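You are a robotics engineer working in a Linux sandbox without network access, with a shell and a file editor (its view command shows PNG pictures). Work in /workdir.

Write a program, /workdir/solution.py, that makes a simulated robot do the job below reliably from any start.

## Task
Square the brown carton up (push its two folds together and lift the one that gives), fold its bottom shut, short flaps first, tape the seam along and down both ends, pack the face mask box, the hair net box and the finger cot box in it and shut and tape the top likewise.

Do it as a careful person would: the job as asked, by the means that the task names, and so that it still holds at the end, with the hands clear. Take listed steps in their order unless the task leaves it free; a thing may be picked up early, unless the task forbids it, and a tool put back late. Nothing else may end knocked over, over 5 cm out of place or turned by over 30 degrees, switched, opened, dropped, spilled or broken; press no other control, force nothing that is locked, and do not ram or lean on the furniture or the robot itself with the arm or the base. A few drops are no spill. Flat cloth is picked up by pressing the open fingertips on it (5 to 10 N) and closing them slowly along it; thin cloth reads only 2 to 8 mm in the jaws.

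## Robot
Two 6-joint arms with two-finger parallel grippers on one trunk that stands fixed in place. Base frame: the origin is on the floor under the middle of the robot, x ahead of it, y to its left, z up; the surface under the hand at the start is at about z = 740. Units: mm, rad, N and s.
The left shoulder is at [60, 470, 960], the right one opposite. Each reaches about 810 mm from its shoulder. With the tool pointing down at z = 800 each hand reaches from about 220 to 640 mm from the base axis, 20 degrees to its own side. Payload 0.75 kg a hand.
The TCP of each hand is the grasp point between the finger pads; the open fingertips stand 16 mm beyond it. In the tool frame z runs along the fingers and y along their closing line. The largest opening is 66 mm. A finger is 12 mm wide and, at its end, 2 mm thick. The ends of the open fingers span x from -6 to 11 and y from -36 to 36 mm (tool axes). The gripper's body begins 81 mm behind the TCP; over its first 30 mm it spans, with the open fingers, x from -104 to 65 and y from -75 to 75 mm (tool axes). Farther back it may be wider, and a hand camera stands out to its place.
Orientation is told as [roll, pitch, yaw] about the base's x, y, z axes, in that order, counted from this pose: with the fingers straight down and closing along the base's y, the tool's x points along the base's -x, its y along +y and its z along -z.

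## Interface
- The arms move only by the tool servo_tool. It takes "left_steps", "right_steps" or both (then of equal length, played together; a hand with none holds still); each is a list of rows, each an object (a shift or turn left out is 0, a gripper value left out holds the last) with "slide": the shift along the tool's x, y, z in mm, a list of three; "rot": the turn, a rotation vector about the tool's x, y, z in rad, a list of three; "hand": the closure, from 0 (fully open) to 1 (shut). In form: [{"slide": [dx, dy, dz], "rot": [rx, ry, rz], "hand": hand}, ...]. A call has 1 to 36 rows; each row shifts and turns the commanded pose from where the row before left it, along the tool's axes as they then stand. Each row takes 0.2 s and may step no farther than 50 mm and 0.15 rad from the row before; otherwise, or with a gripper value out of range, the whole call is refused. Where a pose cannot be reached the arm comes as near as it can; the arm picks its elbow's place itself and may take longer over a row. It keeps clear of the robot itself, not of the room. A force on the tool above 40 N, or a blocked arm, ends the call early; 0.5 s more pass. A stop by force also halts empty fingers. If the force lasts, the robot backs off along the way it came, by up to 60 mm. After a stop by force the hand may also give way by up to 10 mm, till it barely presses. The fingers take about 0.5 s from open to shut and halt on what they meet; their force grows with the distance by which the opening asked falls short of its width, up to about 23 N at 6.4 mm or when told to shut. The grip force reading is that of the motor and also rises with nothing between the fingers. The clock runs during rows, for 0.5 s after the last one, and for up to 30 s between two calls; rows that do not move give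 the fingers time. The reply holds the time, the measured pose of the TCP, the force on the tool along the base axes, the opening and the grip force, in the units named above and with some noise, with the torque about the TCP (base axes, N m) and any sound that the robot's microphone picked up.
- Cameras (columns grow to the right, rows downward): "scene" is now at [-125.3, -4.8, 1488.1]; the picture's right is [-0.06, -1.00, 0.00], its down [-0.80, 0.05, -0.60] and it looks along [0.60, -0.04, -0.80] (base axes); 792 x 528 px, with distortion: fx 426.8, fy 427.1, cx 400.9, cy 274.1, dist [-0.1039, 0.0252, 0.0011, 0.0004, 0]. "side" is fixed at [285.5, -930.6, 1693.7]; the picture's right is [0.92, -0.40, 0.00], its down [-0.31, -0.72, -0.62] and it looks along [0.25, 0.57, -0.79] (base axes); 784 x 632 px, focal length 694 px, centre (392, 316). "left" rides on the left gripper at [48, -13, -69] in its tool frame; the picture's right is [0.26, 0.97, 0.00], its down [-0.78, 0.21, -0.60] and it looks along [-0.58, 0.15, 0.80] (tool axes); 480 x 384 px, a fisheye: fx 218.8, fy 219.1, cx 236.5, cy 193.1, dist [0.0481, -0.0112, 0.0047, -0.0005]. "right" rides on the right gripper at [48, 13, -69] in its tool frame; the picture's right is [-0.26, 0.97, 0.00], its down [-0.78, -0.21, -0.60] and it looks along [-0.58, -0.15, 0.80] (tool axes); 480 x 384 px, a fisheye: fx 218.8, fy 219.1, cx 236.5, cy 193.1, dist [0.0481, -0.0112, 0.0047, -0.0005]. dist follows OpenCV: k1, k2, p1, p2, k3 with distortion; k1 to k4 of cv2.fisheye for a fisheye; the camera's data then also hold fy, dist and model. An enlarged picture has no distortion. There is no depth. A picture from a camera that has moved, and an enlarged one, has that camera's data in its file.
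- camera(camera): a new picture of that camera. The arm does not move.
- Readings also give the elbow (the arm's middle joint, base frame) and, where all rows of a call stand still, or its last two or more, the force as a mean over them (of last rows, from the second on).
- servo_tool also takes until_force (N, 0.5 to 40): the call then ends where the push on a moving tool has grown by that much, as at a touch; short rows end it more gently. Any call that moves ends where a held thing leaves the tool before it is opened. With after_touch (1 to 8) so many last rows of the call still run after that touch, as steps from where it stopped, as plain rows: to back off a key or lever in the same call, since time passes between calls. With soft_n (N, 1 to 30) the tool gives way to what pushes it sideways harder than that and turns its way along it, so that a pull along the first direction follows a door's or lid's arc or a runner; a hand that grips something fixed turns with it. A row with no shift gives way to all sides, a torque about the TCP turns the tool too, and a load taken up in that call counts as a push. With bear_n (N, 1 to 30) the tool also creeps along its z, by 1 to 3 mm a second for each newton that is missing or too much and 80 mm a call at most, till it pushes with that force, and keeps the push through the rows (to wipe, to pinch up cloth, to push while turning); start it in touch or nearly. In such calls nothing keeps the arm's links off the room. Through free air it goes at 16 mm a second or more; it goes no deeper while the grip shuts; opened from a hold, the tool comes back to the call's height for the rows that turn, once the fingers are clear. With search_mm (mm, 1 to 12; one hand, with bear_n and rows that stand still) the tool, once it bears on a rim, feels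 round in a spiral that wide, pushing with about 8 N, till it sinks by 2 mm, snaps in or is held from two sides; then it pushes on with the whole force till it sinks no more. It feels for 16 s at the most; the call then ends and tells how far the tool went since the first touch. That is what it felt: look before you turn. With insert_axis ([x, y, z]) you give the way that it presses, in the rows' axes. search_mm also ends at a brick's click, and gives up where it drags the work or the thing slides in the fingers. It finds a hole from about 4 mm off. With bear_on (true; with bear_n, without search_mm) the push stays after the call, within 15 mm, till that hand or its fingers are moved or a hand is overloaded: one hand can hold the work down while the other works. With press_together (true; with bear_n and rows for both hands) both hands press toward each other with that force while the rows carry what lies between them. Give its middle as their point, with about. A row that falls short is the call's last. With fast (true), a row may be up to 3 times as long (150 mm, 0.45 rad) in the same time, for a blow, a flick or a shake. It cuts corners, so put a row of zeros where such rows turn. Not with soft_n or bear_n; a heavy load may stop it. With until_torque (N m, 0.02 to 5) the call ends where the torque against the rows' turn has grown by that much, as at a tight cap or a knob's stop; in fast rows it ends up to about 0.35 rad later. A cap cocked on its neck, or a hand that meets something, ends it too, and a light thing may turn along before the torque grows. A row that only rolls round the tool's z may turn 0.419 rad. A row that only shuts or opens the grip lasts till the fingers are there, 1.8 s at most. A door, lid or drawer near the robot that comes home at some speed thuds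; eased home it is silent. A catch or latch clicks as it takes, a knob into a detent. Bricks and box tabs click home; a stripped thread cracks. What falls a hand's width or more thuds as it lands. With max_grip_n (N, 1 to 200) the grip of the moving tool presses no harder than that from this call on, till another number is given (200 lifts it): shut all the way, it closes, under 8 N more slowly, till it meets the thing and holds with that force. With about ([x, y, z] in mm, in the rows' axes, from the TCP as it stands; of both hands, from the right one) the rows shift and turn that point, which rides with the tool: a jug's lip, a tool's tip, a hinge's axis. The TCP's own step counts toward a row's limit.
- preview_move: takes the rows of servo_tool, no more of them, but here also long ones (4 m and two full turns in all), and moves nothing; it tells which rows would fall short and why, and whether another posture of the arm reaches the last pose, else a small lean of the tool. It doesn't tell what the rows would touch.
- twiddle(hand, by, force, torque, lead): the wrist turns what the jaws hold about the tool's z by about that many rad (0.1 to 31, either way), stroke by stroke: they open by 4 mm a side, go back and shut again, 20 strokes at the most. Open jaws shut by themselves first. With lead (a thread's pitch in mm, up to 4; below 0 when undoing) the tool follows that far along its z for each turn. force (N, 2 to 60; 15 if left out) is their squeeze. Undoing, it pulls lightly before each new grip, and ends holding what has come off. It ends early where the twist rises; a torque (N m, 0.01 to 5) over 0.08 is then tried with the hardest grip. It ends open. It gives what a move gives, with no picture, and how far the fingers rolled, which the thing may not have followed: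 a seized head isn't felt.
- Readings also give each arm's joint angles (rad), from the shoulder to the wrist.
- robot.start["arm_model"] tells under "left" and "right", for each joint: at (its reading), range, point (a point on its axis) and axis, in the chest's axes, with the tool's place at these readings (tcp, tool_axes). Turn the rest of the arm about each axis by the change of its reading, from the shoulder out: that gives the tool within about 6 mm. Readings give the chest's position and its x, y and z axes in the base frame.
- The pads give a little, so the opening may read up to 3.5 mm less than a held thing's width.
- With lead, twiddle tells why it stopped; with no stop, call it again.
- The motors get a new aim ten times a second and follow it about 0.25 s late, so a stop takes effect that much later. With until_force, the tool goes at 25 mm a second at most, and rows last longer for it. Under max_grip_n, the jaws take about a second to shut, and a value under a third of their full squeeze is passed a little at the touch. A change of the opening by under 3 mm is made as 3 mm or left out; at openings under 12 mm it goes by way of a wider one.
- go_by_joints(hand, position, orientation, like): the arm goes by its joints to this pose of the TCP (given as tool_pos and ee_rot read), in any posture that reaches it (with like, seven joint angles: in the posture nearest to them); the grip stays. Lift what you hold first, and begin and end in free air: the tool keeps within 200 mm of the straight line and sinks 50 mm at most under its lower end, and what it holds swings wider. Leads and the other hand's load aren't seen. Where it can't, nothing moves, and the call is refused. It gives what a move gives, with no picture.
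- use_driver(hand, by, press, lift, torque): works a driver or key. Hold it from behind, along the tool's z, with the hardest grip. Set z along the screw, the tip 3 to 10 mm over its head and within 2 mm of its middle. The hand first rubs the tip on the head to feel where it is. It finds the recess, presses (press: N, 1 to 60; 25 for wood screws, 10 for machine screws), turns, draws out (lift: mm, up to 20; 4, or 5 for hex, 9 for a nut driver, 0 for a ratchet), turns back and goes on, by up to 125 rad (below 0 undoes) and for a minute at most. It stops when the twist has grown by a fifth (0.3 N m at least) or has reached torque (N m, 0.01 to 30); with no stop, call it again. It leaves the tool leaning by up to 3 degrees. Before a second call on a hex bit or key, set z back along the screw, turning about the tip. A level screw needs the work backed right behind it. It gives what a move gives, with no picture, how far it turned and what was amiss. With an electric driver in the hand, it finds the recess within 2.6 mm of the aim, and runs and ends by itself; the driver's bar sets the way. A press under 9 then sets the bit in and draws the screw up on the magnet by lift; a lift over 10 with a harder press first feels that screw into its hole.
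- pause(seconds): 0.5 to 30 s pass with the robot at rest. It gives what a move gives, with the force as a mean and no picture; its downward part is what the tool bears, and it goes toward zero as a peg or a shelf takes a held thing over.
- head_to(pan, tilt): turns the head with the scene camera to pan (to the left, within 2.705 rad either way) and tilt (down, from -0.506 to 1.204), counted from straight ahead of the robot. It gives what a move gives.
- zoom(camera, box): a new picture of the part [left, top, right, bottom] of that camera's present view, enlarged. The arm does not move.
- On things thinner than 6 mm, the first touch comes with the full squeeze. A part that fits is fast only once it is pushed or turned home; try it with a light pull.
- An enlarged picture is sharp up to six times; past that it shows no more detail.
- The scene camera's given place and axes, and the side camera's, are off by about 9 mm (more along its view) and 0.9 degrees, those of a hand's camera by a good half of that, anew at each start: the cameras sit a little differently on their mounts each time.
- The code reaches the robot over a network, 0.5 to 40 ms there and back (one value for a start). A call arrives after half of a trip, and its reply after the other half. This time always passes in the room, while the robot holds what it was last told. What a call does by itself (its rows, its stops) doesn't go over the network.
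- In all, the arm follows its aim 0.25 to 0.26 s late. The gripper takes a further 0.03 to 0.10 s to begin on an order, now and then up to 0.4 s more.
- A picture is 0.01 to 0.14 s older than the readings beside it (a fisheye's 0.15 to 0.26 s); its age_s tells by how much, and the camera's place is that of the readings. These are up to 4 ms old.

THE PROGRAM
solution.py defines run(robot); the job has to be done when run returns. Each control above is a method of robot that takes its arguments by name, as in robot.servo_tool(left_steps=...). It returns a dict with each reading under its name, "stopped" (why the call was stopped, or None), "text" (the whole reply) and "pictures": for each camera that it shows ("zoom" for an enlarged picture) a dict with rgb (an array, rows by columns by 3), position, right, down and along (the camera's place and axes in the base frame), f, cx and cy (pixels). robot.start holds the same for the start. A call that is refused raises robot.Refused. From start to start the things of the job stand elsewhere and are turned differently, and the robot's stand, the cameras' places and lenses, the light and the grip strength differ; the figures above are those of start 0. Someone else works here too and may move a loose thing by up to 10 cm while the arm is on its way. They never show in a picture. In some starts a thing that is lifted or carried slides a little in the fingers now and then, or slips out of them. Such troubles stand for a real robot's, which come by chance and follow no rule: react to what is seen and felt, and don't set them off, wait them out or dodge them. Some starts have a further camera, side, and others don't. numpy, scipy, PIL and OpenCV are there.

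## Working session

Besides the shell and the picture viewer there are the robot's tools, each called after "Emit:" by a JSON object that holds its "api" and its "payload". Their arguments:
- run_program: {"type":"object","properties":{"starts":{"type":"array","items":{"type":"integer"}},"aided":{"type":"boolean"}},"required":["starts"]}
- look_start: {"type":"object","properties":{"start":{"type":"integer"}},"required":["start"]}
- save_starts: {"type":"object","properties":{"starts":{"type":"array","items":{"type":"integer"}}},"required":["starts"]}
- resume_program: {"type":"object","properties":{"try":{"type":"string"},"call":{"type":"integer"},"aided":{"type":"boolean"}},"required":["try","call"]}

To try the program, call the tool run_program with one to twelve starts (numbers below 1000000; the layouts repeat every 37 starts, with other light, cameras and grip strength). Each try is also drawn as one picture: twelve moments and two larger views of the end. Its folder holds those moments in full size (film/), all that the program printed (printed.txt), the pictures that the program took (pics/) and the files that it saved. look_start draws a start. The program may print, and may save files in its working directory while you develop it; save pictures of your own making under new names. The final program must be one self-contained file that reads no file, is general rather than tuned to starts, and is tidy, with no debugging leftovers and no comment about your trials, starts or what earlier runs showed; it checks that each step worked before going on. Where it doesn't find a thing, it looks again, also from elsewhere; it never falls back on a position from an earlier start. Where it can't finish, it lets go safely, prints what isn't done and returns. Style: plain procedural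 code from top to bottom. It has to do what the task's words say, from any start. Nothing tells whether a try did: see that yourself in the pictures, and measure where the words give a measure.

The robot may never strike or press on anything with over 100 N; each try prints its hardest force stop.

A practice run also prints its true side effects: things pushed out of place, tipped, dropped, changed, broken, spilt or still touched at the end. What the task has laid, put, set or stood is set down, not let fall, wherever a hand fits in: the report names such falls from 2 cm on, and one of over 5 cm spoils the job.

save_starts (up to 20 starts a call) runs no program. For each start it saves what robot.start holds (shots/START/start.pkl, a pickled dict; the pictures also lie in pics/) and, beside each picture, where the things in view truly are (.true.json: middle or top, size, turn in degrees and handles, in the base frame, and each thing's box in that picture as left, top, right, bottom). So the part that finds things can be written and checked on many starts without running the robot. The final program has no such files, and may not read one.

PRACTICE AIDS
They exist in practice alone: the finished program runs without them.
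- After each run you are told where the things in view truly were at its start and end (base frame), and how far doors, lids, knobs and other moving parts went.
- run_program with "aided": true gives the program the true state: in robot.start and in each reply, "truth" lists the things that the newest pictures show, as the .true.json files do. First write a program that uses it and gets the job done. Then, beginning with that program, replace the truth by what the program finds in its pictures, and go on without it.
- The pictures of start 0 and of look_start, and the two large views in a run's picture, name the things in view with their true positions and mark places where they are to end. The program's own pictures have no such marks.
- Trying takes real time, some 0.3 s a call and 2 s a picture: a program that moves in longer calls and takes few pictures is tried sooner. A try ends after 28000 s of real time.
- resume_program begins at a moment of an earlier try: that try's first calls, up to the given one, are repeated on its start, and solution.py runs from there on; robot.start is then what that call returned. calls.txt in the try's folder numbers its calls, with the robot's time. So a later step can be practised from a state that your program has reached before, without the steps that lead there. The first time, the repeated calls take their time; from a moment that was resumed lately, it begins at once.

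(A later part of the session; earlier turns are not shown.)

```bash
cd /workdir && cat dev/head.py dev/t1.py dev/s1.py
```

```text
"""Squares a flat carton up, shuts and tapes its bottom, packs three boxes in it, and shuts and tapes its top.

Lengths are in mm and forces in N; angles are in degrees, except those of joints. A pose is (p, R): the TCP and the tool's
axes as columns, in the base frame. Of the carton, c is the middle, e the long direction (toward the right hand) and a the
direction across it (away from the robot). S holds what the program has learnt about the robot and the things.
"""

# ---------------------------------------------------------------- the job

def retried(action, tries):
    """Carries out an action with one set of arguments after another, till it works."""
    for arguments in tries[:-1]:
        try:
            return action(*arguments)
        except (Failed, S['robot'].Refused) as why:
            print('Once more, because', why); say(S['n'], 'AGAIN', why)
    return action(*tries[-1])


def prepare():
    """Calibrates cameras and arms, finds the things and slides the flat carton to where it can be squared up."""
    park(*HANDS)
    face_table()
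    views = []
    for _ in range(2):
        survey(views)
        find_things()
        map_table()
        S['work'] = work_place()
        lay_out(*S['work'])
    S['rest'] = gun_rest()


def square(height, newtons):
    withdraw(*HANDS)
    lock_square(*square_up(lay_out(*S['work']), height, newtons))


def shut(z, creased):
    withdraw(*HANDS)
    c, e, _, _ = find_standing(z, (42 * creased, 0, 0, 0))
    fold_short_flaps(c, e, creased)
    fold_long_flaps(c, e)
    park('right')
    S['tacked'] = False


def let_go():
    """Lays down what the hands hold and takes them out of the way."""
    for h in HANDS[::-1]:
        try:
            check_hands()
            if holding(h):
                go(h, shifted(aim(h), Z * 70), step=12, push=NOTHING)
                put_gun(S['home']) if S['carried'] == 'tape gun' else set_down(h, S['carried'])
            withdraw(h)
        except Exception as why:
            print('The %s hand is not clear: %s' % (h, why))


def run(robot):
    begin(robot); resume(robot)
    steps = [('finding the things', prepare, [()] * 2),
             ('squaring the carton up', square, [(10, 17), (8.5, 20), (11.5, 19), (10, 22)]),
             ('standing it bottom up', stand_up, [()] * 3),
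             ('folding its bottom shut', shut, [(BOTTOM_UP, True)] * 3),
             ('taping its bottom', tape, [(BOTTOM_UP, 'rest', aside) for aside in (-2, 6, -10, -2)]),
             ('turning it upright', flip, [()] * 3),
             *[('packing the %s box' % name, pack, [(name,)] * 6) for name in BOXES],
             ('folding its top shut', shut, [(UPRIGHT, False)] * 3),
             ('taping its top', tape, [(UPRIGHT, 'home', aside) for aside in (3, 11, -5, 3)]),
             ('taking the hands away', withdraw, [HANDS] * 2)]
    for k, (_, action, tries) in enumerate(steps):
        if skipped(k): continue
        try:
            retried(action, tries)
        except Exception as why:
            print('Stopped, because', why); fail_note(why)
            let_go()
            print('Not done:', ', '.join(name for name, _, _ in steps[k:]))
            return
    print('The carton is packed and taped shut.')


debug_run = run


def run(robot):
    try:
        debug_run(robot)
    finally:
        save_log()

# ---------------------------------------------------------------- choosing where to work

def place_change(a, b):
    """The shift and the shorter turn, in degrees, from one place on the table to another."""
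    return vec(b[0] - a[0], b[1] - a[1], (b[2] - a[2] + 180) % 360 - 180)


def footprint(c, e, half):
    """Points on the table along the sides of an oblong, as balls without size."""
    rim = vec(*[(i, j, 0) for t in np.linspace(-1, 1, 15) for s in (-1, 1) for i, j in ((t, s), (s, t))]) * (*half, 0)
    return np.column_stack([vec(*c[:2], TABLE + 9) + rim @ level(e).T, np.zeros(len(rim))])


def room_for(c, e, half):
    """How far an oblong on the table stays from the other things on it."""
    return gap_to(footprint(c, e, half), [(p, A, h + Z * 30) for name, (p, A, h) in S['things'].items() if name not in ('carton', *FIXED)])


def map_table():
    """Notes which spots belong to the table's top, which is paler than the floor beyond its edges."""
    pic = look(WHOLE_TABLE)
    S['table'] = cv2.medianBlur(np.uint8(sampled(pic, pic['light'], table_grid(np.arange(0, 900, 5), np.arange(-900, 600, 5))) > 0.56), 7)


def on_table(points):
    cells = np.int32((vec(*points)[:, :2] + (-8, 900)) / 5)
    return bool(S['table'][tuple(np.clip(cells, 0, np.subtract(S['table'].shape, 1)).T)].all())


def best_of(places, cost, merit):
    """The place with the highest merit, which is 1 at most, less its cost."""
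    best = (-99, None)
    for place in sorted(places, key=cost):
        if 1 - cost(place) <= best[0]:
            break
        value = 1
        for part in merit(place):
            value = min(value, part)
            if value - cost(place) <= best[0]:
                break
        best = max(best, (value - cost(place), place), key=lambda b: b[0])
    return best[1]


def work_place():
    """Where the standing carton is within both arms' reach, on the table and clear of the tray."""
    def cost(place):
        return (((vec(*place) - (365, -195, -65)) / (110, 90, 14)) ** 2).sum()

    def merit(place):
        c, e = vec(*place[:2], UPRIGHT), heading(place[2])
        yield 1 if on_table([c - X * 62]) else -9
        yield (room_for(c, e, (128, 93)) + 4) / 24
        yield ease('left', [squeeze('left', lean(-e, 82), c + Z * 24, e, gap) for gap in (0, 14)], 0)[0]

    x, y, yaw = best_of([(x, y, yaw) for x in range(325, 470, 10) for y in range(-275, -130, 10) for yaw in range(-74, -55, 3)], cost, merit); plan_note('work', (x, y, yaw), cost, merit)
    return vec(x, y, 0), heading(yaw)


def squaring_place(flat, c2, e2):
    """Where the flat carton is best squared up, which may be where it lies, and how far it is to slide along as it opens."""
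    def cost(place):
        away = np.linalg.norm(place_change(flat, place) * (1, 1, 3))
        return (((vec(*place) - (385, -200, -85, 65)) / (350, 250, 70, 120)) ** 2).sum() + (away > 0) * (0.12 + away / 2000)

    def merit(place):
        c, e = vec(*place[:2], TABLE), heading(place[2])
        fold, shift, tube = c - e * 205, place[3], c + e * (place[3] - 85) + Z * 88.5
        yield 1 if on_table([c + e * s - X * 45 for s in (-170, 170)]) and c[0] - 137 * abs(e[1]) - 205 * abs(e[0]) > 190 else -9
        yield (room_for(c, e, (207, 137)) + 12) / 24
        yield ease('left', squaring_poses('left', fold, e, shift), 0)[0]
        yield ease('right', squaring_poses('right', fold, e, shift)[:2], 0)[0]
        yield ease('right', squaring_poses('right', fold, e, shift)[2:], 66)[0]
        yield ease('left', creasing_poses(tube, e), 0)[0]
        for h in HANDS:
            yield best_roll(h, standing_rolls(h), standing_stations(tube, e, 86, c2, e2)[::2])[0]

    places = [tuple(flat)] + [(x, y, yaw) for x in range(330, 530, 20) for y in range(-330, -90, 15) for yaw in range(-112, -55, 8)]
    best = best_of([(*place, shift) for place in places for shift in (65, 85, 105)], cost, merit); plan_note('square', best, cost, merit)
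    return best[:3], best[3]


# ---------------------------------------------------------------- squaring up and standing

def drag_way(start, goal):
    """Places through which the flat carton can slide to its goal without meeting anything."""
    goal = start + place_change(start, goal)

    def room(a, b):
        return min(room_for(x, heading(x[2]), (207, 137)) for x in np.linspace(a, b, 12)[1:])

    rng = np.random.default_rng(0)
    ways = [[goal]] + [[start + (goal - start) * rng.random() + rng.normal(0, 1, 3) * (45, 45, 12), goal] for _ in range(120)]
    enough = min(15, room(start, start), room(goal, goal))
    return max(ways, key=lambda way: min(enough, *map(room, [start] + way, way)) - np.abs(np.diff([start] + way, axis=0) * (1, 1, 3)).sum() / 100 - len(way))


def pressing(hand, spot, place, z, facing):
    """The pose with the fingertips z above a spot of the flat carton; the hand is turned as it would be with the carton at facing."""
    p, far = (vec(*x[:2], TABLE + z) + level(heading(x[2])) @ vec(*spot, 0) for x in (place, facing))
    return tip(p, lean(homeward(hand, far), np.interp(math.hypot(far[0] - 60, far[1] - 470), (630, 750), (0, 40)) * (hand == 'left')))


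def drag(goal):
    """Slides the flat carton toward a place under the right fingertips; or, if it is near, turns it under those of both hands."""
    def on(hand, x, z):
        return pressing(hand, spots[hand], x, z, x if turning else S['place']['carton'])

    def play(places, z, **options):
        move(**{h: [on(h, x, z) for x in places] for h in spots}, **options)

    def comfort(spot):
        ends = [here + np.clip(change, -most, most) * t for t in (0, 1)]
        return min(0.4, *(ease('left', [pressing('left', spot, x, z, x) for z in (70, 8)], 0)[0] for x in ends)) + abs(spot[0]) / 1000

    here, most = S['place']['carton'], vec(15, 15, 35)
    change = place_change(here, goal)
    turning = np.linalg.norm(change[:2]) < max(12, 2 * abs(change[2])) and abs(change[2]) > 2.5
    spots = {'left': max(((-180, 0), (-160, 100), (-90, 110), (-160, -100)), key=comfort), 'right': (130, 0)} if turning else {'right': (15, 0)}
    hovering((vec(*here[:2], TABLE), heading(here[2])), find_flat, lambda c, e: [travel(h, on(h, S['place']['carton'], 60), grip=0) for h in spots])
    start = S['place']['carton']
    way = [start + np.clip(change, -most, most)] if turning else drag_way(start, vec(*goal[:2], start[2]))
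    play([start], 22)
    play([start], 8, step=5, rest=1, push={h: -Z * 5 for h in spots})
    for x, x2 in zip([start] + way, way):
        lead = {h: unit(on(h, x2, 0)[0] - on(h, x, 0)[0]) * 2 - Z * 5 for h in spots}
        play([x], 8, push=lead)
        play(np.linspace(x, x2, 6), 8, step=12, spin=0.06, rest=2)
    play(way[-1:], 16, rest=1, push={h: NOTHING for h in spots})
    play(way[-1:], 70)
    S['place']['carton'], S['things']['carton'] = way[-1], upright((*way[-1][:2], TABLE), heading(way[-1][2]), (207, 137, 14))
    park(*spots)


def lay_out(c2, e2):
    """Slides the flat carton till it lies well for squaring up; returns how far it is to slide along as it opens."""
    for _ in range(10):
        find_flat()
        goal, shift = squaring_place(S['place']['carton'], c2, e2)
        if np.abs(place_change(S['place']['carton'], goal) / (6, 6, 2.5)).max() < 1:
            break
        drag(goal)
    return shift


def slant(e, deg):
    """Tool axes with the fingers pointing down and, by deg, toward e; the jaws close along e."""
    return frame(e * sin(deg) - Z * cos(deg), x=np.cross(e, Z))


def stopping(fold, e, s, z, deg):
    """The left hand's pose with its shut fingertips s beyond the left fold and z above the table."""
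    return tip(fold + e * (s - 2) + Z * z, slant(e, deg))


def hooking(fold, e, s, z, half=33):
    """The right hand's pose with its outer fingertip, half from the TCP, s beyond the left fold and z above the table."""
    R = slant(e, -10)
    return tip(fold + e * s + Z * z, R, (2.5, half * np.sign(R[:, 1] @ e), 16))


def squaring_poses(hand, fold, e, shift):
    """The outermost poses of a hand in squaring up, from where it hovers."""
    if hand == 'left':
        return [stopping(fold, e, *s) for s in ((-12, 45, 24), (-8, 1, 24), (shift - 2, 1, 44), (shift - 28, 8, 32), (shift - 28, 50, 40), (shift - 60, 100, 40))]
    return [hooking(fold, e, *s) for s in ((428, 45, 0), (428, 0, 0), (418, 11), (shift + 160, 155))]


def touch_table(hand, at):
    """Lowers shut fingertips on the table; returns how much higher than reckoned they stand."""
    go(hand, shifted(at, Z * 8))
    go(hand, shifted(at, -Z * 2), step=4, rest=2, push=-Z * 4)
    p, R = pose(hand)
    go(hand, shifted(at, Z * 35), push=NOTHING)
    return min((p + R @ vec(x, y, 16))[2] for x in (-3.5, 8.5) for y in (-2, 2)) - TABLE


def square_up(shift, height, newtons):
    """Pushes the folds together, lifts the right one till the tube stands square, and keeps hold of it there."""
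    def hover(c, e):
        for h in HANDS:
            enter(h, squaring_poses(h, c - e * 205, e, shift), grip=0)

    def stop(s, z, deg=24):
        return stopping(fold, e, s, z, deg)

    def hook(s, z):
        return hooking(fold, e, s, z + lift)

    def strut(deg, newtons):
        return {'left': e * (newtons * cos(deg) + 1) - Z * 2, 'right': -newtons * (e * cos(deg) + Z * sin(deg))}

    def check(most):
        if abs((lag('left') - lag('right')) @ e - snug) > most:
            back = [shifted(hook(s, 28), lag('left') * (-1, -1, 0)) for s in (412, 440)]
            move([aim('left')], back, step=12, push={h: NOTHING for h in HANDS})
            move([shifted(aim('left'), Z * 60 - e * 10)], [shifted(aim('right'), Z * 60)])
            raise Failed('the carton does not open')

    c, e = hovering(find_flat(), find_flat, hover)
    fold = c - e * 205
    lift = touch_table('right', hooking(fold, e, 428, 0, 0)); note('touch %.1f' % lift)
    move([stop(-14, 25)], [hook(424, 35)], grip={'right': 66})
    move([stop(-12, 5)], [hook(422, 15)], step=8)
    move([stop(-10, 1)], [hook(420, height)], step=3, rest=1, push={'left': -Z * 2})
    move([stop(0, 1)], [hook(412, height)], step=3, rest=1)
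    z = height
    for _ in range(8):
        high = z - lag('right')[2] - height
        if abs(high) < 0.8:
            break
        z -= np.clip(high * 0.7, -1.5, 1.5)
        go('right', hook(412, z), rest=1)
    move([stop(0, 1)], [hook(410, z)], rest=2, push=strut(0, newtons)); note('pressed z%.1f' % (z - lag('right')[2]), HANDS)
    snug = np.clip((lag('left') - lag('right')) @ e, -10, 10)
    move([stop(0, 1)], [hook(410, 26)], step=4, rest=2); note('lifted', HANDS)
    last = vec(7, 0, 24)
    for *now, newtons in ((20, 0, 24, 13), (35, 0, 24, 9), (60, shift - 35, 30, 2), (75, shift, 40, 2), (93, shift, 44, 2)):
        check(22 + now[0] / 6)
        way = np.linspace(last, now, 4)[1:]
        move([stop(s - 2 * (d > 35), 1.5, t) for d, s, t in way], [hook(s + 240 + 170 * cos(d), 4.5 + 170 * sin(d)) for d, s, t in way],
             step=10, push=strut(now[0], newtons))
        last = now; note('arc %d %.0f' % (now[0], (lag('left') - lag('right')) @ e - snug), HANDS)
    go('right', aim('right'), rest=1, push=strut(93, 13)['right'])
    go('left', *[stop(shift - s, z, deg) for s, z, deg in ((16, 3, 38), (28, 8, 32), (28, 50, 40), (60, 100, 40))], step=20, push=NOTHING)
    for angles, newtons in (((105,), 6), ((112, 118), 3), ((105, 94), 4)):
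        go('right', *[hook(shift + 240 + 170 * cos(d), 4.5 + 170 * sin(d)) for d in angles], step=10, push=-Z * newtons - e); note('over')
    go('right', aim('right'), rest=1, push=-Z * 14)
    return fold + e * (shift + 120) + Z * 88.5, e


def creasing(c, e, deg, off):
    """The left hand's pose with its fingertips off the lying tube's left bottom flap, when that is folded in by deg."""
    a = np.cross(Z, e)
    out, swing = -e * cos(deg) - a * sin(deg), np.interp(deg, (0, 45, 90), (0, 10, 35))
    return tip(c - e * 121.75 - a * 47 + (e * sin(deg) - a * cos(deg)) * 68 + out * off + Z * 15, lean(-e * cos(swing) - a * sin(swing), 75))


def creasing_poses(c, e):
    return [creasing(c, e, *s) for s in ((0, 40), (45, 4), (90, 4))]


def lock_square(c, e):
    """Creases the left bottom flap of the lying tube inward, which keeps the tube from falling flat again."""
    a = np.cross(Z, e)
    S['things']['carton'], S['place']['carton'] = upright(c, e, (128, 137, 90)), vec(*c[:2], azimuth(e))
    enter('left', creasing_poses(c, e))
    go('left', creasing(c, e, 0, 15))
    go('left', *[creasing(c, e, d, 4) for d in (0, 15, 30, 45)], step=15, push=(e + a) * 2.5)
    go('left', *[creasing(c, e, d, 4) for d in (60, 75, 90)], step=12, rest=2, push=a * 4.5); note('locked', HANDS)
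    go('left', *[creasing(c, e, d, 10) for d in (70, 50, 25, 0)], creasing(c, e, 0, 40), step=25, push=NOTHING)
    go('right', shifted(aim('right'), Z * 30), step=8, push=NOTHING)
    go('right', shifted(aim('right'), Z * 40 + e * 60)); note('free')


def squeeze(hand, R, p, e, gap):
    """The pose with a hand's fingertips gap away from its end wall, on the line through p along e."""
    d = e * SIDE[hand]
    return tip(p - d * (123.5 + gap), R, (2.5 + np.clip(R[:, 0] @ d * 30, -6, 6), 0, 16))


def turning_stations(p, e, p2, e2, height):
    """The squeezed line's point and direction, the share of the turn done and the fingers' gap, from before lifting to after setting down."""
    up, up2 = vec(*p[:2], height), vec(*p2[:2], height)
    return [(p, e, 0, 35)] + [(up + (up2 - up) * t, unit(e + (e2 - e) * t), t, 0) for t in np.linspace(0, 1, 13)] + [(p2, e2, 1, 14)]


def best_roll(hand, rolls, stations):
    """The ease and the first joint angles of the best of a hand's rolls, and that roll; a roll gives the tool's axes along the turn."""
    best = (-99,)
    for roll in rolls:
        if best[0] < 1:
            tried = ease(hand, [squeeze(hand, roll(e, t), p, e, gap) for p, e, t, gap in stations])
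            best = best if tried[0] <= best[0] else (*tried, roll)
    return best


def turn_over(rolls, stations):
    """Squeezes the end walls, turns the carton in the air and sets it down."""
    def play(stations, newtons=None, **options):
        way = {h: [squeeze(h, chosen[h](e, t), p, e, gap) for p, e, t, gap in stations] for h in HANDS}
        move(**way, push=None if newtons is None else {h: stations[-1][1] * SIDE[h] * newtons for h in HANDS}, **options)

    (p, e, *_), *air, (p2, e2, *_) = stations
    chosen = {}
    for h in HANDS:
        _, q, chosen[h] = best_roll(h, rolls[h], stations); say('roll %s %d %.2f' % (h, rolls[h].index(chosen[h]), _))
        if q is None:
            raise Failed('the %s arm cannot turn the carton here' % h)
        travel(h, q)
    play([(p, e, 0, 12)])
    settle(*HANDS)
    play([(p, e, 0, 0)], step=5, rest=1); note('near', HANDS)
    play([(p, e, 0, 0)], 9, rest=2); note('pinch', HANDS)
    play(air[:1], step=15); note('up')
    for k in (1, 5, 9):
        play(air[k:k + 4], 9, step=15, spin=0.1)
    held = (lag('left') - lag('right')) @ e2 > -18; note('rolled %.0f' % ((lag('left') - lag('right')) @ e2), HANDS)
    play([(p2 + Z * 25, e2, 1, 0)], step=15)
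    play([(p2 - Z * 2, e2, 1, 0)], step=6, rest=1); note('low', HANDS)
    play([(p2 - Z * 2, e2, 1, 3)], 0, rest=2)
    play([(p2 + Z * up, e2, 1, gap) for up, gap in ((5, 14), (40, 20), (70, 32))], step=10); note('free')
    if not held:
        raise Failed('the carton was not held between the hands')


def standing_rolls(hand):
    firsts = (90, 60) if hand == 'left' else (90, 60, 30, 0, -20)
    return [lambda e, t, first=first: turn(e, first - 90 * t) @ lean(-e * SIDE[hand], 90) for first in firsts]


def standing_stations(c, e, shear, c2, e2):
    return turning_stations(c + Z * 40 + e * 40 * cos(shear), e, vec(*c2[:2], BOTTOM_UP) + np.cross(Z, e2) * 40, e2, 955)


def stand_up():
    """Stands the lying tube on its top flaps at the work place."""
    c2, e2 = S['work']
    withdraw(*HANDS)
    c, e, shear = find_tube()
    if shear < 65:
        raise Failed('the carton does not stay square')
    move([aim('left')], [aim('right')], grip={'left': 60, 'right': 60})
    turn_over({h: standing_rolls(h) for h in HANDS}, standing_stations(c, e, shear, c2, e2))
    S['things']['carton'], S['place']['carton'] = upright(vec(*c2[:2], BOTTOM_UP), e2, (126, 90, 137)), vec(*c2[:2], azimuth(e2))
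```

```bash
cd /workdir && cat dev/v.py dev/f.py dev/cal.py
```

```text
# ---------------------------------------------------------------- pictures

TINTS = {'card': (51, 32, 0.135), 'tape': (58, 11, 0.47), 'red': (0, 22, 0.45),
         'face mask': (224, 20, 0.33), 'hair net': (291, 30, 0.3), 'finger cot': (81, 11, 0.42)}
CORNERS = vec(*[(i, j, k) for i in (-1, 1) for j in (-1, 1) for k in (-1, 1)])


def corners(block):
    return block[0] + CORNERS * block[2] @ block[1]


def project(pic, P):
    """Pixels of base-frame points in a picture."""
    d = (P - pic['position']) @ np.array([pic['right'], pic['down'], pic['along']]).T
    xy, k = d[..., :2] / np.maximum(d[..., 2:], 5), pic.get('dist')
    if pic.get('model') == 'fisheye':
        r = np.linalg.norm(d[..., :2], axis=-1, keepdims=True) + 1e-9
        t = np.arctan2(r, d[..., 2:])
        xy = d[..., :2] / r * t * np.polyval([*k[::-1], 1], t * t)
    elif k is not None:
        xy = xy * np.polyval([k[1], k[0], 1], (xy * xy).sum(-1, keepdims=True))
    return xy * (pic['f'], pic.get('fy', pic['f'])) + (pic['cx'], pic['cy'])


def pixels(rows, columns):
    return np.dstack(np.meshgrid(np.arange(columns), np.arange(rows)))


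def rays(pic, uv):
    """Directions of the pixels of an undistorted picture."""
    return (uv - vec(pic['cx'], pic['cy'])) / pic['f'] @ np.array([pic['right'], pic['down']]) + pic['along']


def on_level(pic, uv, z):
    d = rays(pic, uv)
    return pic['position'] + d * (z - pic['position'][2]) / d[..., 2:]


def moved(pic, x):
    """A camera shifted by x[:3] and turned by x[3:] degrees."""
    R = rotm(np.radians(x[3:]))
    return dict(pic, position=pic['position'] + x[:3], **{k: R @ pic[k] for k in ('right', 'down', 'along')})


def sampled(pic, image, P):
    """An image's values at the points P, of shape (rows, columns, 3); zero outside it."""
    return cv2.remap(image, project(pic, P).astype(np.float32), None, cv2.INTER_LINEAR)


def table_grid(xs, ys, z=TABLE):
    return np.dstack([*np.meshgrid(xs, ys, indexing='ij'), np.full((len(xs), len(ys)), z)])


def table_colour(pic):
    """The colour of the table, which is the palest wide thing in view."""
    rgb = sampled(pic, pic['rgb'], table_grid(np.arange(340, 680, 8), np.arange(-750, 150, 8))).reshape(-1, 3)
    rgb = rgb[rgb[:, 2] > 25]
    return np.median(rgb[rgb[:, 2] >= np.percentile(rgb[:, 2], 80)], axis=0)


def developed(pic):
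    """Adds hue, chroma and lightness against the table, and where the robot doesn't block the view."""
    rgb = cv2.GaussianBlur(pic['rgb'].astype(np.float32), (0, 0), 1.0) / np.float32(pic['white']) + 0.05
    u, v = np.log(rgb[..., 0] / rgb[..., 1]), np.log(rgb[..., 1] / rgb[..., 2])
    pic = dict(pic, smooth=cv2.GaussianBlur(np.float32(pic['rgb']), (0, 0), 0.6), hue=np.degrees(np.arctan2(v, u)), chroma=np.hypot(u, v), light=rgb.max(2))
    ahead = on_level(pic, pixels(*u.shape), 865)[..., 0] - 25 * (pic['position'][0] > 0)
    arms = np.uint8(ahead < 180)
    for ball in pic['robot']:
        d = ball[:3] - pic['position']
        if d @ pic['along'] > ball[3]:
            cv2.circle(arms, np.int32(project(pic, ball[:3])), int(pic['f'] * ball[3] * np.linalg.norm(d) / (d @ pic['along']) ** 2), 1, -1)
    grey = np.uint8((pic['light'] < 0.6) & (tinted(pic, 'card') < 0.3) & (pic['chroma'] < 0.3))
    hidden = (arms & cv2.morphologyEx(grey, cv2.MORPH_OPEN, np.ones((5, 5))) > 0) | (pic['rgb'].max(2) == 0)
    pic['clear'] = 1 - cv2.dilate(np.float32(hidden | (ahead < 140)), np.ones((7, 7)))
    return pic


def bare(pic):
    """A picture without what developing added, to be kept in little memory."""
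    return {key: value for key, value in pic.items() if key not in ('smooth', 'hue', 'chroma', 'light', 'clear')}


def tinted(pic, *names):
    """How surely each pixel has one of the named colours."""
    found = 0
    for hue, spread, chroma in (TINTS[name] for name in names):
        near = np.abs((pic['hue'] - hue + 180) % 360 - 180) < spread
        found = np.maximum(found, near * np.clip((pic['chroma'] / chroma - 0.65) / 0.7, 0, 1))
    return np.float32(found)


def face_table():
    """Turns the head to the table and notes the scene camera's data and the table's colour in it."""
    take(S['robot'].head_to(pan=-0.17, tilt=0.9))
    pic = take(S['robot'].camera(camera='scene'))['pictures']['scene']
    S['white']['scene'], S['head'] = table_colour(pic), dict(pic, rgb=pic['rgb'].shape[1::-1])


def look(points):
    """An enlarged picture of the scene camera round the points."""
    u = project(S['head'], points)
    box = np.clip([u.min(0) - 8, u.max(0) + 8], [(0, 0), (60, 60)], [np.subtract(S['head']['rgb'], 60), S['head']['rgb']])
    pic = take(S['robot'].zoom(camera='scene', box=box.ravel().astype(int).tolist()))['pictures']['zoom']
    spheres = np.vstack([balls(h, joints(h), held=False) for h in HANDS]) + vec(0, 0, 0, 22)
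    return developed(dict(moved(pic, S['scene']), white=S['white']['scene'], robot=spheres))


def hand_view(hand):
    """A hand camera's picture without its distortion, centred a little ahead of the fingertips."""
    raw = take(S['robot'].camera(camera=hand))['pictures'][hand]
    p, R = read_pose(hand)
    A = frame(R @ vec(-0.3, 0, 0.95), y=-R[:, 0])
    pic = dict(position=vec(*raw['position']), right=A[:, 0], down=A[:, 1], along=A[:, 2], f=250.0, cx=352.0, cy=192.0)
    pic['rgb'] = sampled(raw, raw['rgb'], pic['position'] + rays(pic, pixels(448, 704)))
    fingers = np.vstack([np.linspace((2, s * (width(hand) / 2 + 1), 13, 9), (-2, s * (width(hand) / 2 + 15), -40, 22), 12) for s in (-1, 1)])
    fingers[:, :3] = p + fingers[:, :3] @ R.T
    if hand not in S['white']:
        S['white'][hand] = table_colour(raw)
    other = HANDS[hand == 'left']
    return dict(pic, white=S['white'][hand], robot=np.vstack([fingers, balls(other, joints(other), held=False) + vec(0, 0, 0, 10)]))


def hand_camera_error(hand, q, pic, mount, bias):
    """The shift and turn of a hand's camera, at the joint readings q, that come from its mount and the joints' offsets."""
    (p0, R0), (p, R) = tool_at(hand, q), tool_at(hand, q + bias)
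    return p + R @ (R0.T @ (pic['position'] - p0) + mount[:3]) - pic['position'], R @ rotm(np.radians(mount[3:])) @ R0.T


def hand_look(hand):
    pic = developed(hand_view(hand))
    shift, R = hand_camera_error(hand, joints(hand) - S['bias'][hand], pic, S['mount'][hand], S['bias'][hand])
    return moved(pic, np.r_[shift, np.degrees(rotv(R))])


# ---------------------------------------------------------------- fitting shapes to pictures

def rim(shapes, covers):
    """Points on the outline of convex shapes, each given by its corners' pixels, where no cover hides it.
    Each point is told by two corners and its share of the way between them; the outward normals follow."""
    U, starts = np.vstack(shapes + covers), np.cumsum([0] + [len(u) for u in shapes + covers])
    hulls = [k + cv2.convexHull(np.float32(u), returnPoints=False).ravel() for k, u in zip(starts, shapes + covers)]
    normals = [(U[np.roll(h, -1)] - U[h]) @ vec((0, -1), (1, 0)) for h in hulls]
    rows = [(i, j, (k + 0.5) / count, *unit(n)) for h, normal in zip(hulls[:len(shapes)], normals) for i, j, n in zip(h, np.roll(h, -1), normal)
            for count in [min(80, int(np.linalg.norm(n) / 6 + 0.6))] for k in range(count)]
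    i, j, t, n = (part.squeeze() for part in np.hsplit(np.array(rows + [(0, 0, 0, 0, 0)] * 2), [1, 2, 3]))
    i, j, t = i.astype(int), j.astype(int), t[:, None]
    keep = n.any(1)
    for k, (h, normal) in enumerate(zip(hulls, normals)):
        for out in (0.2, 4) if k < len(shapes) else (-5, 5):
            keep &= ((U[i] + (U[j] - U[i]) * t + n * out) @ normal.T > (U[h] * normal).sum(1)).any(1)
    return i[keep], j[keep], t[keep], n[keep]


def edges(pic, seen, u, n, reach):
    """How far from each pixel u along its normal the seen patch ends (nan if it doesn't), and whether the view is clear there."""
    def along(image, steps):
        return cv2.remap(image, np.float32(u[:, None] + n[:, None] * steps[..., None]), None, cv2.INTER_LINEAR)

    w = 3 + reach // 6
    s = np.arange(-reach - w, reach + w + 1)
    total, hidden = np.cumsum(along(seen, s), 1), np.cumsum(1 - along(pic['clear'], s), 1)
    clear = hidden[:, 2 * w:] - hidden[:, :-2 * w] < 0.5
    step = (2 * total[:, w:-w] - total[:, :-2 * w] - total[:, 2 * w:]) / w * clear
    best = (step * (1 - 0.4 * np.abs(s[w:-w]) / reach)).argmax(1)
    fine = (best - reach + 0.5)[:, None] + np.arange(-4.5, 5.6, 0.5)
    rgb = along(pic['smooth'], fine)
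    rise = np.maximum(np.diff((rgb * (rgb[:, -1:] - rgb[:, :1])).sum(2)), 1e-4)[:, 4:-4] ** 3
    off = (rise * (fine[:, 4:-5] + 0.25)).sum(1) / rise.sum(1)
    return np.where(step[np.arange(len(u)), best] > 0.4, off, np.nan), clear[:, reach]


def fit(pic, seen, draw, x0, spread, reaches=(24, 12, 6, 3), covers=lambda x: []):
    """Changes x till the shapes draw(x) have the outline of what is seen; spread tells how far each number may be off.
    Returns x, the weight matrix of what the picture tells about it, and the share of the outline that disagrees."""
    x, spread = vec(*x0), vec(*spread)
    for reach in np.repeat(reaches, 2):
        i, j, t, n = rim(draw(x), covers(x))
        if len(i) < 12:
            return x, np.zeros((len(x), len(x))), 1.0
        U = np.array([np.vstack(draw(x + d)) for d in np.vstack([x * 0, np.diag(spread / 100)])])
        u = U[:, i] + (U[:, j] - U[:, i]) * t
        off, clear = edges(pic, seen, u[0], n, reach)
        J, found, off, change = ((u[1:] - u[0]) * n).sum(2).T * 100, np.isfinite(off), np.nan_to_num(off), x * 0
        for scale in (reach, reach / 2, reach / 4, reach / 4):
            left = off - J @ change
            trust = found / (1 + (left / scale) ** 2) ** 2 / (4 + reach)
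            weight = J.T * trust @ J
            change = np.linalg.solve(weight + np.eye(len(x)), J.T * trust @ off - (x - x0) / spread)
        x += change * spread
    return x, weight / np.outer(spread, spread), 1 - (found & (np.abs(left) < 3.5)).sum() / ((clear | found).sum() + 3)


def seek(pic, seen, draw, x0, z, yaws):
    """The shift along the table and the turn, of x0's first three numbers, that best lay draw(x) over what is seen."""
    small, tried = cv2.resize((seen - 0.3) * pic['clear'], None, fx=0.2, fy=0.2, interpolation=cv2.INTER_AREA), []
    h, w = small.shape
    for yaw in yaws:
        x, shape = vec(*x0[:2], x0[2] + yaw, *x0[3:]), np.zeros_like(small)
        for u in draw(x):
            cv2.fillConvexPoly(shape, cv2.convexHull(np.int32(u * 1.6 - 3)), 1, shift=3)
        _, best, _, at = cv2.minMaxLoc(cv2.matchTemplate(np.pad(small, ((h // 2,), (w // 2,))), shape, cv2.TM_CCORR))
        x[:2] = on_level(pic, project(pic, vec(*x[:2], z)) + (at - vec(w // 2, h // 2)) * 5, z)[:2]
        tried.append((best * (1 - abs(yaw) / 4000), x))
    return max(tried, key=lambda t: t[0])[1]


def drawn(pic, solids):
    return [project(pic, P) for P in solids]

# ---------------------------------------------------------------- finding things

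WHOLE_TABLE = vec(*[(x, y, z) for x in (170, 720) for y in (-800, 420) for z in (TABLE, TABLE + 60)])
BOXES = {'face mask': vec(115, 52, 42), 'hair net': vec(105, 50, 38), 'finger cot': vec(90, 46, 34)}


def level(d):
    return np.column_stack([d, np.cross(Z, d), Z])


def carton_solids(c, e, across, shear, upper, lower):
    """Walls and flaps round a middle. The flaps' angles go left, right, front, back; the upper ones lie toward e x across."""
    up, d, solids = np.cross(e, across), e * cos(shear) + across * sin(shear), []
    walls = ((-d, -e * 120, 85, 47), (d, e * 120, 85, 47), (e, -d * 85, 120, 51), (-e, d * 85, 120, 51))
    for (along, mid, length, half), *folds in zip(walls, upper, lower):
        out = np.cross(along, up)
        mid = c + mid + out * 1.75
        solids.append(corners(slab(mid, [along, up, out], (length, half, 1.75))))
        for end, deg in zip((up, -up), folds):
            flap = end * cos(deg) - out * sin(deg)
            solids.append(corners(slab(mid + end * half + flap * 43, [along, flap, end * sin(deg) + out * cos(deg)], (length - 3, 43, 1.75))))
    return solids


def lying_solids(x, y, yaw, shear=2, creased=0):
    return carton_solids(vec(x, y, TABLE + 3.5 + 85 * sin(shear)), heading(yaw), Z, shear, (creased, 0, 0, 0), (0, 0, 0, 0))


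def standing_solids(z, x, y, yaw, shear, *upper):
    """The carton with its middle at the height z, standing on its flaps or on its shut bottom."""
    return carton_solids(vec(x, y, z), heading(yaw), heading(yaw + 90), shear, upper, [90 * (z == UPRIGHT)] * 4)


def gun_solids(hub, axes):
    roll = vec(*[(55 * cos(d), 55 * sin(d), w) for d in range(0, 360, 15) for w in (-24, 25)])
    handle = vec(*[(u, -27 + v * i, w * j) for u in (-187, -57) for v, w in ((12, 12), (8, 16)) for i in (-1, 1) for j in (-1, 1)])
    return [hub + P @ axes.T for P in (roll, handle)]


def gun_covers(hub, axes):
    """The run of tape from the roll to the roller, and the side plate; they hide parts of the roll."""
    strand = vec(*[(u, v, w) for u, v in ((44, 32), (97, -60), (105, -30)) for w in (-24, 25)])
    plate = vec(*[(u, v, w) for u, v in ((-69, 12), (36, 12), (115, -58), (104, -69), (-69, -44)) for w in (-29, -26)])
    return [hub + P @ axes.T for P in (strand, plate)]


def box_block(name, x, y, yaw, foot=4, pitch=0, roll=0):
    half, axes = size_of(name) / 2, level(heading(yaw)) @ turn(Y, pitch) @ turn(X, roll)
    return slab((x, y, TABLE + foot + half[2]), axes.T, half)


def tray_block(x, y, yaw):
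    return upright((x, y, TABLE + 5.5), heading(yaw), (85, 145, 5.5))


def card_in(pic):
    return np.maximum(tinted(pic, 'card') - tinted(pic, 'tape'), 0)


def gun_in(pic):
    return cv2.morphologyEx(tinted(pic, 'red', 'tape'), cv2.MORPH_CLOSE, np.ones((7, 7)))


def tray_in(pic):
    return np.maximum(np.float32(pic['light'] < 0.55), tinted(pic, *BOXES))


def box_in(pic, name, z=TABLE + 40):
    """The hull of the largest patch of a box's colour, bridging its white labels; the box is at about the height z."""
    near = on_level(pic, pixels(*pic['hue'].shape), z)[..., 0] < 740
    colour = cv2.morphologyEx(np.uint8((tinted(pic, name) > 0.4) & near), cv2.MORPH_OPEN, np.ones((2, 2)))
    pieces = cv2.connectedComponents(colour)[1]
    colour *= np.bincount(pieces.ravel())[pieces] > 0.01 * colour.sum()
    gap = int(np.clip(22 * pic['f'] / (pic['position'][2] - z), 3, 70))
    count, patch = cv2.connectedComponents(cv2.dilate(colour, np.ones((gap, gap))))
    mask = np.zeros(colour.shape, np.float32)
    if count > 1:
        cv2.fillConvexPoly(mask, cv2.convexHull(cv2.findNonZero(colour * (patch == np.bincount(patch[colour > 0]).argmax()))), 1)
    return mask


def around(solids, mm):
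    return np.vstack([P + vec(i, j, 0) * mm for P in solids for i in (-1, 1) for j in (-1, 1)])


def viewpoints(hand, c, count):
    """Joint angles, as unlike each other as can be, from which a hand's camera looks at a point of the table."""
    other = HANDS[hand == 'left']
    rng, there, found = np.random.default_rng(len(S['place'])), balls(other, S['q'][other]), [S['q'][hand]]
    for _ in range(4000):
        camera = c + unit(rng.normal(0, 1, 3) + Z * 1.3 + homeward(hand, c) * 0.4) * rng.uniform(330, 480)
        R = frame(c - camera, y=rng.normal(0, 1, 3)) @ turn(Y, 12)
        q = arm_joints(hand, camera - R @ vec(48, 0, -69), R)
        if margin(q) > 0.15 and q[2] < 2.3 and q[4] > 0.3 and abs(q[3]) < 1.5 and abs(q[5]) < 2.2 and camera[2] > TABLE + 240 and camera[0] > 200:
            if clearance(balls(hand, q), there) > 60:
                found.append(q)
    found, chosen = np.array(found), [S['q'][hand]]
    for _ in range(count):
        chosen.append(found[np.linalg.norm((found[:, None] - chosen) * vec(2, 2, 2, 1.5, 2, 0.7), axis=2).min(1).argmax()])
    way = [chosen.pop(0)]
    while chosen:
        way.append(chosen.pop(int(np.argmin([np.abs(q - way[-1]).max() for q in chosen]))))
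    return way[1:]


def locate(name, solids, seen_in, spread=(), rest=(), covers=lambda x: [], free=HANDS, hand=None, most=0.35):
    """Fits solids(x), where x begins with a place and a turn on the table, to a picture of a thing. It looks where the thing last was,
    then over the whole table with the free hands out of the way, then with their cameras."""
    known = name in S['place']
    x0 = np.r_[S['place'].get(name, (420, -150, 0)), rest]
    for eye in [hand] * known + ['wide'] + list(free):
        if eye == 'wide':
            park(*free)
            hand, known, pic = None, False, look(WHOLE_TABLE)
        elif eye and not known:
            travel(eye, viewpoints(eye, vec(*x0[:2], TABLE), 1)[0], rest=3)
        if eye != 'wide':
            pic = hand_look(eye) if eye else look(around(solids(x0), 110))
        x = x0
        for most_turn, step, border in [(24, 8, 25)] if known else [(180, 20, 120), (180, 12, 50), (180, 6, 25)]:
            x = seek(pic, seen_in(pic), lambda x: drawn(pic, solids(x)), x, np.mean(solids(x0)[0][:, 2]), range(-most_turn, most_turn + 1, step))
            if eye not in HANDS:
                pic = look(around(solids(x), border))
        x, weight, bad = fit(pic, seen_in(pic), lambda x: drawn(pic, solids(x)), x, (20, 20, 6, *spread), covers=lambda x: drawn(pic, covers(x)))
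        doubt = np.sqrt(np.diag(np.linalg.inv(weight + np.diag(vec(20, 20, 6, *spread) ** -2)))); seen_note(name, eye, pic, solids(x), seen_in, x, bad, doubt)
        if bad < most and doubt[:2].max() < 4:
            S['place'][name], S['picture'] = x[:3], pic
            return x
    raise Failed('the %s cannot be seen' % name)


def find_flat(**options):
    """The middle and the long direction of the flat carton; its short upper wall lies at the near end of that direction."""
    new = 'carton' not in S['place']
    depth, most = (1, 0.4) if S['scene'].any() else (15, 0.7)
    x = locate('carton', lambda x: lying_solids(*x[:3]) + S['head']['along'] * x[3], card_in, (depth,), (0,), most=most, **options)
    c, e = vec(*x[:2], TABLE), heading(x[2])
    if new:
        across = np.outer(np.r_[60:130:4, -130:-60:4], np.cross(Z, e))[:, None]
        slots = [sampled(S['picture'], S['picture']['light'], c + Z * 12 + across + np.outer(np.arange(-20, 21) + s, e)) for s in (-35, 35)]
        dips = [np.mean(np.median(slot, 1) - slot.min(1)) for slot in slots]
        if dips[1] > dips[0]:
            S['place']['carton'] = x[:3] + Z * 180
            return find_flat(**options)
    S['things']['carton'] = upright(c, e, (207, 137, 14))
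    return c, e


def find_tube():
    """The middle and the long direction of the lying tube, and the angle of its short walls to the table."""
    x = locate('carton', lambda x: lying_solids(*x), card_in, (8, 12), (85, 42))
    c, e = vec(*x[:2], TABLE + 3.5 + 85 * sin(x[3])), heading(x[2])
    S['things']['carton'] = upright(c, e, (125 + 85 * abs(cos(x[3])), 137, 90))
    return c, e, x[3]


def find_standing(z, flaps, **options):
    """The middle and the long direction of the standing carton, the angle between its walls, and how far its flaps are folded."""
    x = locate('carton', lambda x: standing_solids(z, *x), card_in, (5, 8, 8, 4, 4), (88, *flaps), most=0.5, **options)
    return vec(*x[:2], z), heading(x[2]), x[3], x[4:]


def lying_gun(place):
    """The hub and the axes of the gun as it lies on its side plate; they point to the nose, away from the roller and up."""
    return vec(*place[:2], TABLE + 29), level(heading(place[2]))


def standing_gun(place):
    """The hub and the axes of the gun as it may stand after a fall, on its roll and the end of its handle."""
    return vec(*place[:2], TABLE + 55), level(heading(place[2])) @ turn(Y, -22) @ turn(X, -90)


def gun_blocks(place):
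    hub, u, v = lying_gun(place)[0], heading(place[2]), heading(place[2] + 90)
    return {'gun': upright(hub, u, (52, 52, 27)), 'gun handle': upright(hub - u * 120 - v * 27, u, (67, 12, 17)),
            'gun nose': upright(hub + u * 85 - v * 42, u, (32, 27, 27))}


def find_gun(most=0.6, **options):
    """The hub of the lying gun and the direction from its handle to its nose."""
    x = locate('tape gun', lambda x: gun_solids(*lying_gun(x)), gun_in, covers=lambda x: gun_covers(*lying_gun(x))[:1], most=most, **options)
    S['things'].update(gun_blocks(x))
    return lying_gun(x)[0], heading(x[2])


def find_box(name, **options):
    """The middle and the long direction of a box; one that has fallen may lie higher and tilted."""
    spread = (12, 8, 8) if name in S['fallen'] else (1, 0.5, 0.5)
    x = locate(name + ' box', lambda x: [corners(box_block(name, *x))], lambda pic: box_in(pic, name), spread, (4, 0, 0), most=0.5, **options)
    S['things'][name] = box_block(name, *x)
    return S['things'][name][0], heading(x[2])


def find_things():
    """Notes where the gun, the boxes and their tray are."""
    find_gun()
    boxes = [find_box(name) for name in BOXES]
    x = np.r_[np.mean([b[0] for b in boxes], 0)[:2], azimuth(boxes[1][1])]
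    pic = look(around([corners(tray_block(*x))], 50))
    fitted, _, bad = fit(pic, tray_in(pic), lambda x: drawn(pic, [corners(tray_block(*x))]), x, (25, 25, 8), (48, 24, 12, 6)); seen_note('tray', None, pic, [corners(tray_block(*fitted))], tray_in, fitted, bad, fitted - x)
    S['things']['tray'] = tray_block(*(fitted if bad < 0.5 else x))
    S['things'].pop('clutter', None)


def hovering(at, find, hover, hand=None, free=HANDS, within=7):
    """Brings the hands over a thing that was just found, again if it has been moved meanwhile. A named hand's camera has the last word."""
    for _ in range(5):
        hover(*at)
        before, stood, at = at, np.hstack(list(S['q'].values())), find(free=free, hand=hand)
        if np.linalg.norm(at[0] - before[0]) + 100 * np.linalg.norm(at[1] - before[1]) < (20 if hand else within):
            if np.any(stood != np.hstack(list(S['q'].values()))):
                hover(*before)
            return at if hand else before
    raise Failed('a thing does not stay where it is')

# ---------------------------------------------------------------- calibration

def camera_error(view, x):
    """How a camera must be moved to see the flat carton where it was taken to lie, given the errors x of robot and carton."""
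    hand, q, pic, flat, batch = view
    shift, R = x[:3], rotm(np.radians(x[3:6]))
    if hand:
        mount, bias = x[6:30].reshape(2, 2, 6)[HANDS.index(hand)]
        shift, R = hand_camera_error(hand, q, pic, mount, np.radians(bias))
    dx, dy, yaw = x[30 + 3 * batch:][:3]
    back, arm = turn(Z, -yaw), pic['position'] - vec(*flat[:2], 0)
    return np.r_[back @ (arm + shift - vec(dx, dy, 0)) - arm, np.degrees(rotv(back @ R))]


def adjust(views):
    """Finds the scene camera's error, and each arm's camera error and joint offsets, that explain all views of the flat carton."""
    spread = np.r_[[7.5] * 3, [0.5] * 3, np.tile([4, 4, 6] + [0.35] * 3 + [0.8] * 3 + [2.5] * 3, 2), np.tile([30, 30, 5], views[-1][4] + 1)]
    x = spread * 0
    for reaches, leeway in (((48, 24, 12, 6), 20), ((12, 6, 3), 8), ((3,), 8)):
        sightings = []
        for view in views:
            pic, solids = developed(view[2]), lying_solids(*view[3])
            seen, weight, bad = fit(pic, card_in(pic), lambda d: drawn(moved(pic, d), solids), camera_error(view, x),
                                    np.repeat((leeway, leeway / 5), 3), reaches)
            doubt = np.linalg.inv(weight + np.eye(6) * 1e-4) + np.diag([0.3] * 3 + [0.005] * 3)
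            if bad < 0.3:
                sightings.append((view, seen, np.linalg.cholesky(np.linalg.inv(doubt)).T))
        counts = [sum(s[0][0] == eye for s in sightings) for eye in (None, *HANDS)]
        if np.less(counts, (1, 3, 3)).any():
            return None

        def misfit(x):
            off = np.array([weight @ (camera_error(view, x) - seen) for view, seen, weight in sightings])
            size = (off * off).sum(1, keepdims=True) / 4 + 1e-9
            return np.r_[x / spread / 2, (off * np.sqrt(np.log1p(size) / size)).ravel()]

        x = least_squares(misfit, x, x_scale=spread, ftol=1e-4).x
    cal_note(x, views, sightings, misfit)
    return x


def survey(views):
    """Adds views of the flat carton from all three cameras to the earlier ones, and calibrates arms and cameras by them."""
    for _ in range(3):
        c, e = find_flat()
        flat, batch = S['place']['carton'], views[-1][4] + 1 if views else 0
        new = [(None, None, moved(bare(look(around(lying_solids(*flat), 30))), -S['scene']), flat, batch)]
        for h in HANDS:
            for q in viewpoints(h, c, 7):
                travel(h, q, grip=66, rest=3, pace=0.12)
                pic = hand_view(h)
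                new.append((h, joints(h) - S['bias'][h], pic, flat, batch))
            park(h)
        c2, e2 = find_flat()
        x = adjust(views + new) if np.linalg.norm(c2 - c) + 200 * np.linalg.norm(e2 - e) < 5 else None
        if x is not None:
            views += new
            S['scene'] = x[:6]
            for h, (mount, bias) in zip(HANDS, x[6:30].reshape(2, 2, 6)):
                S['q'][h] = S['q'][h] + np.radians(bias) - S['bias'][h]
                S['mount'][h], S['bias'][h] = mount, np.radians(bias)
            return
    raise Failed('the cameras cannot be calibrated')
```

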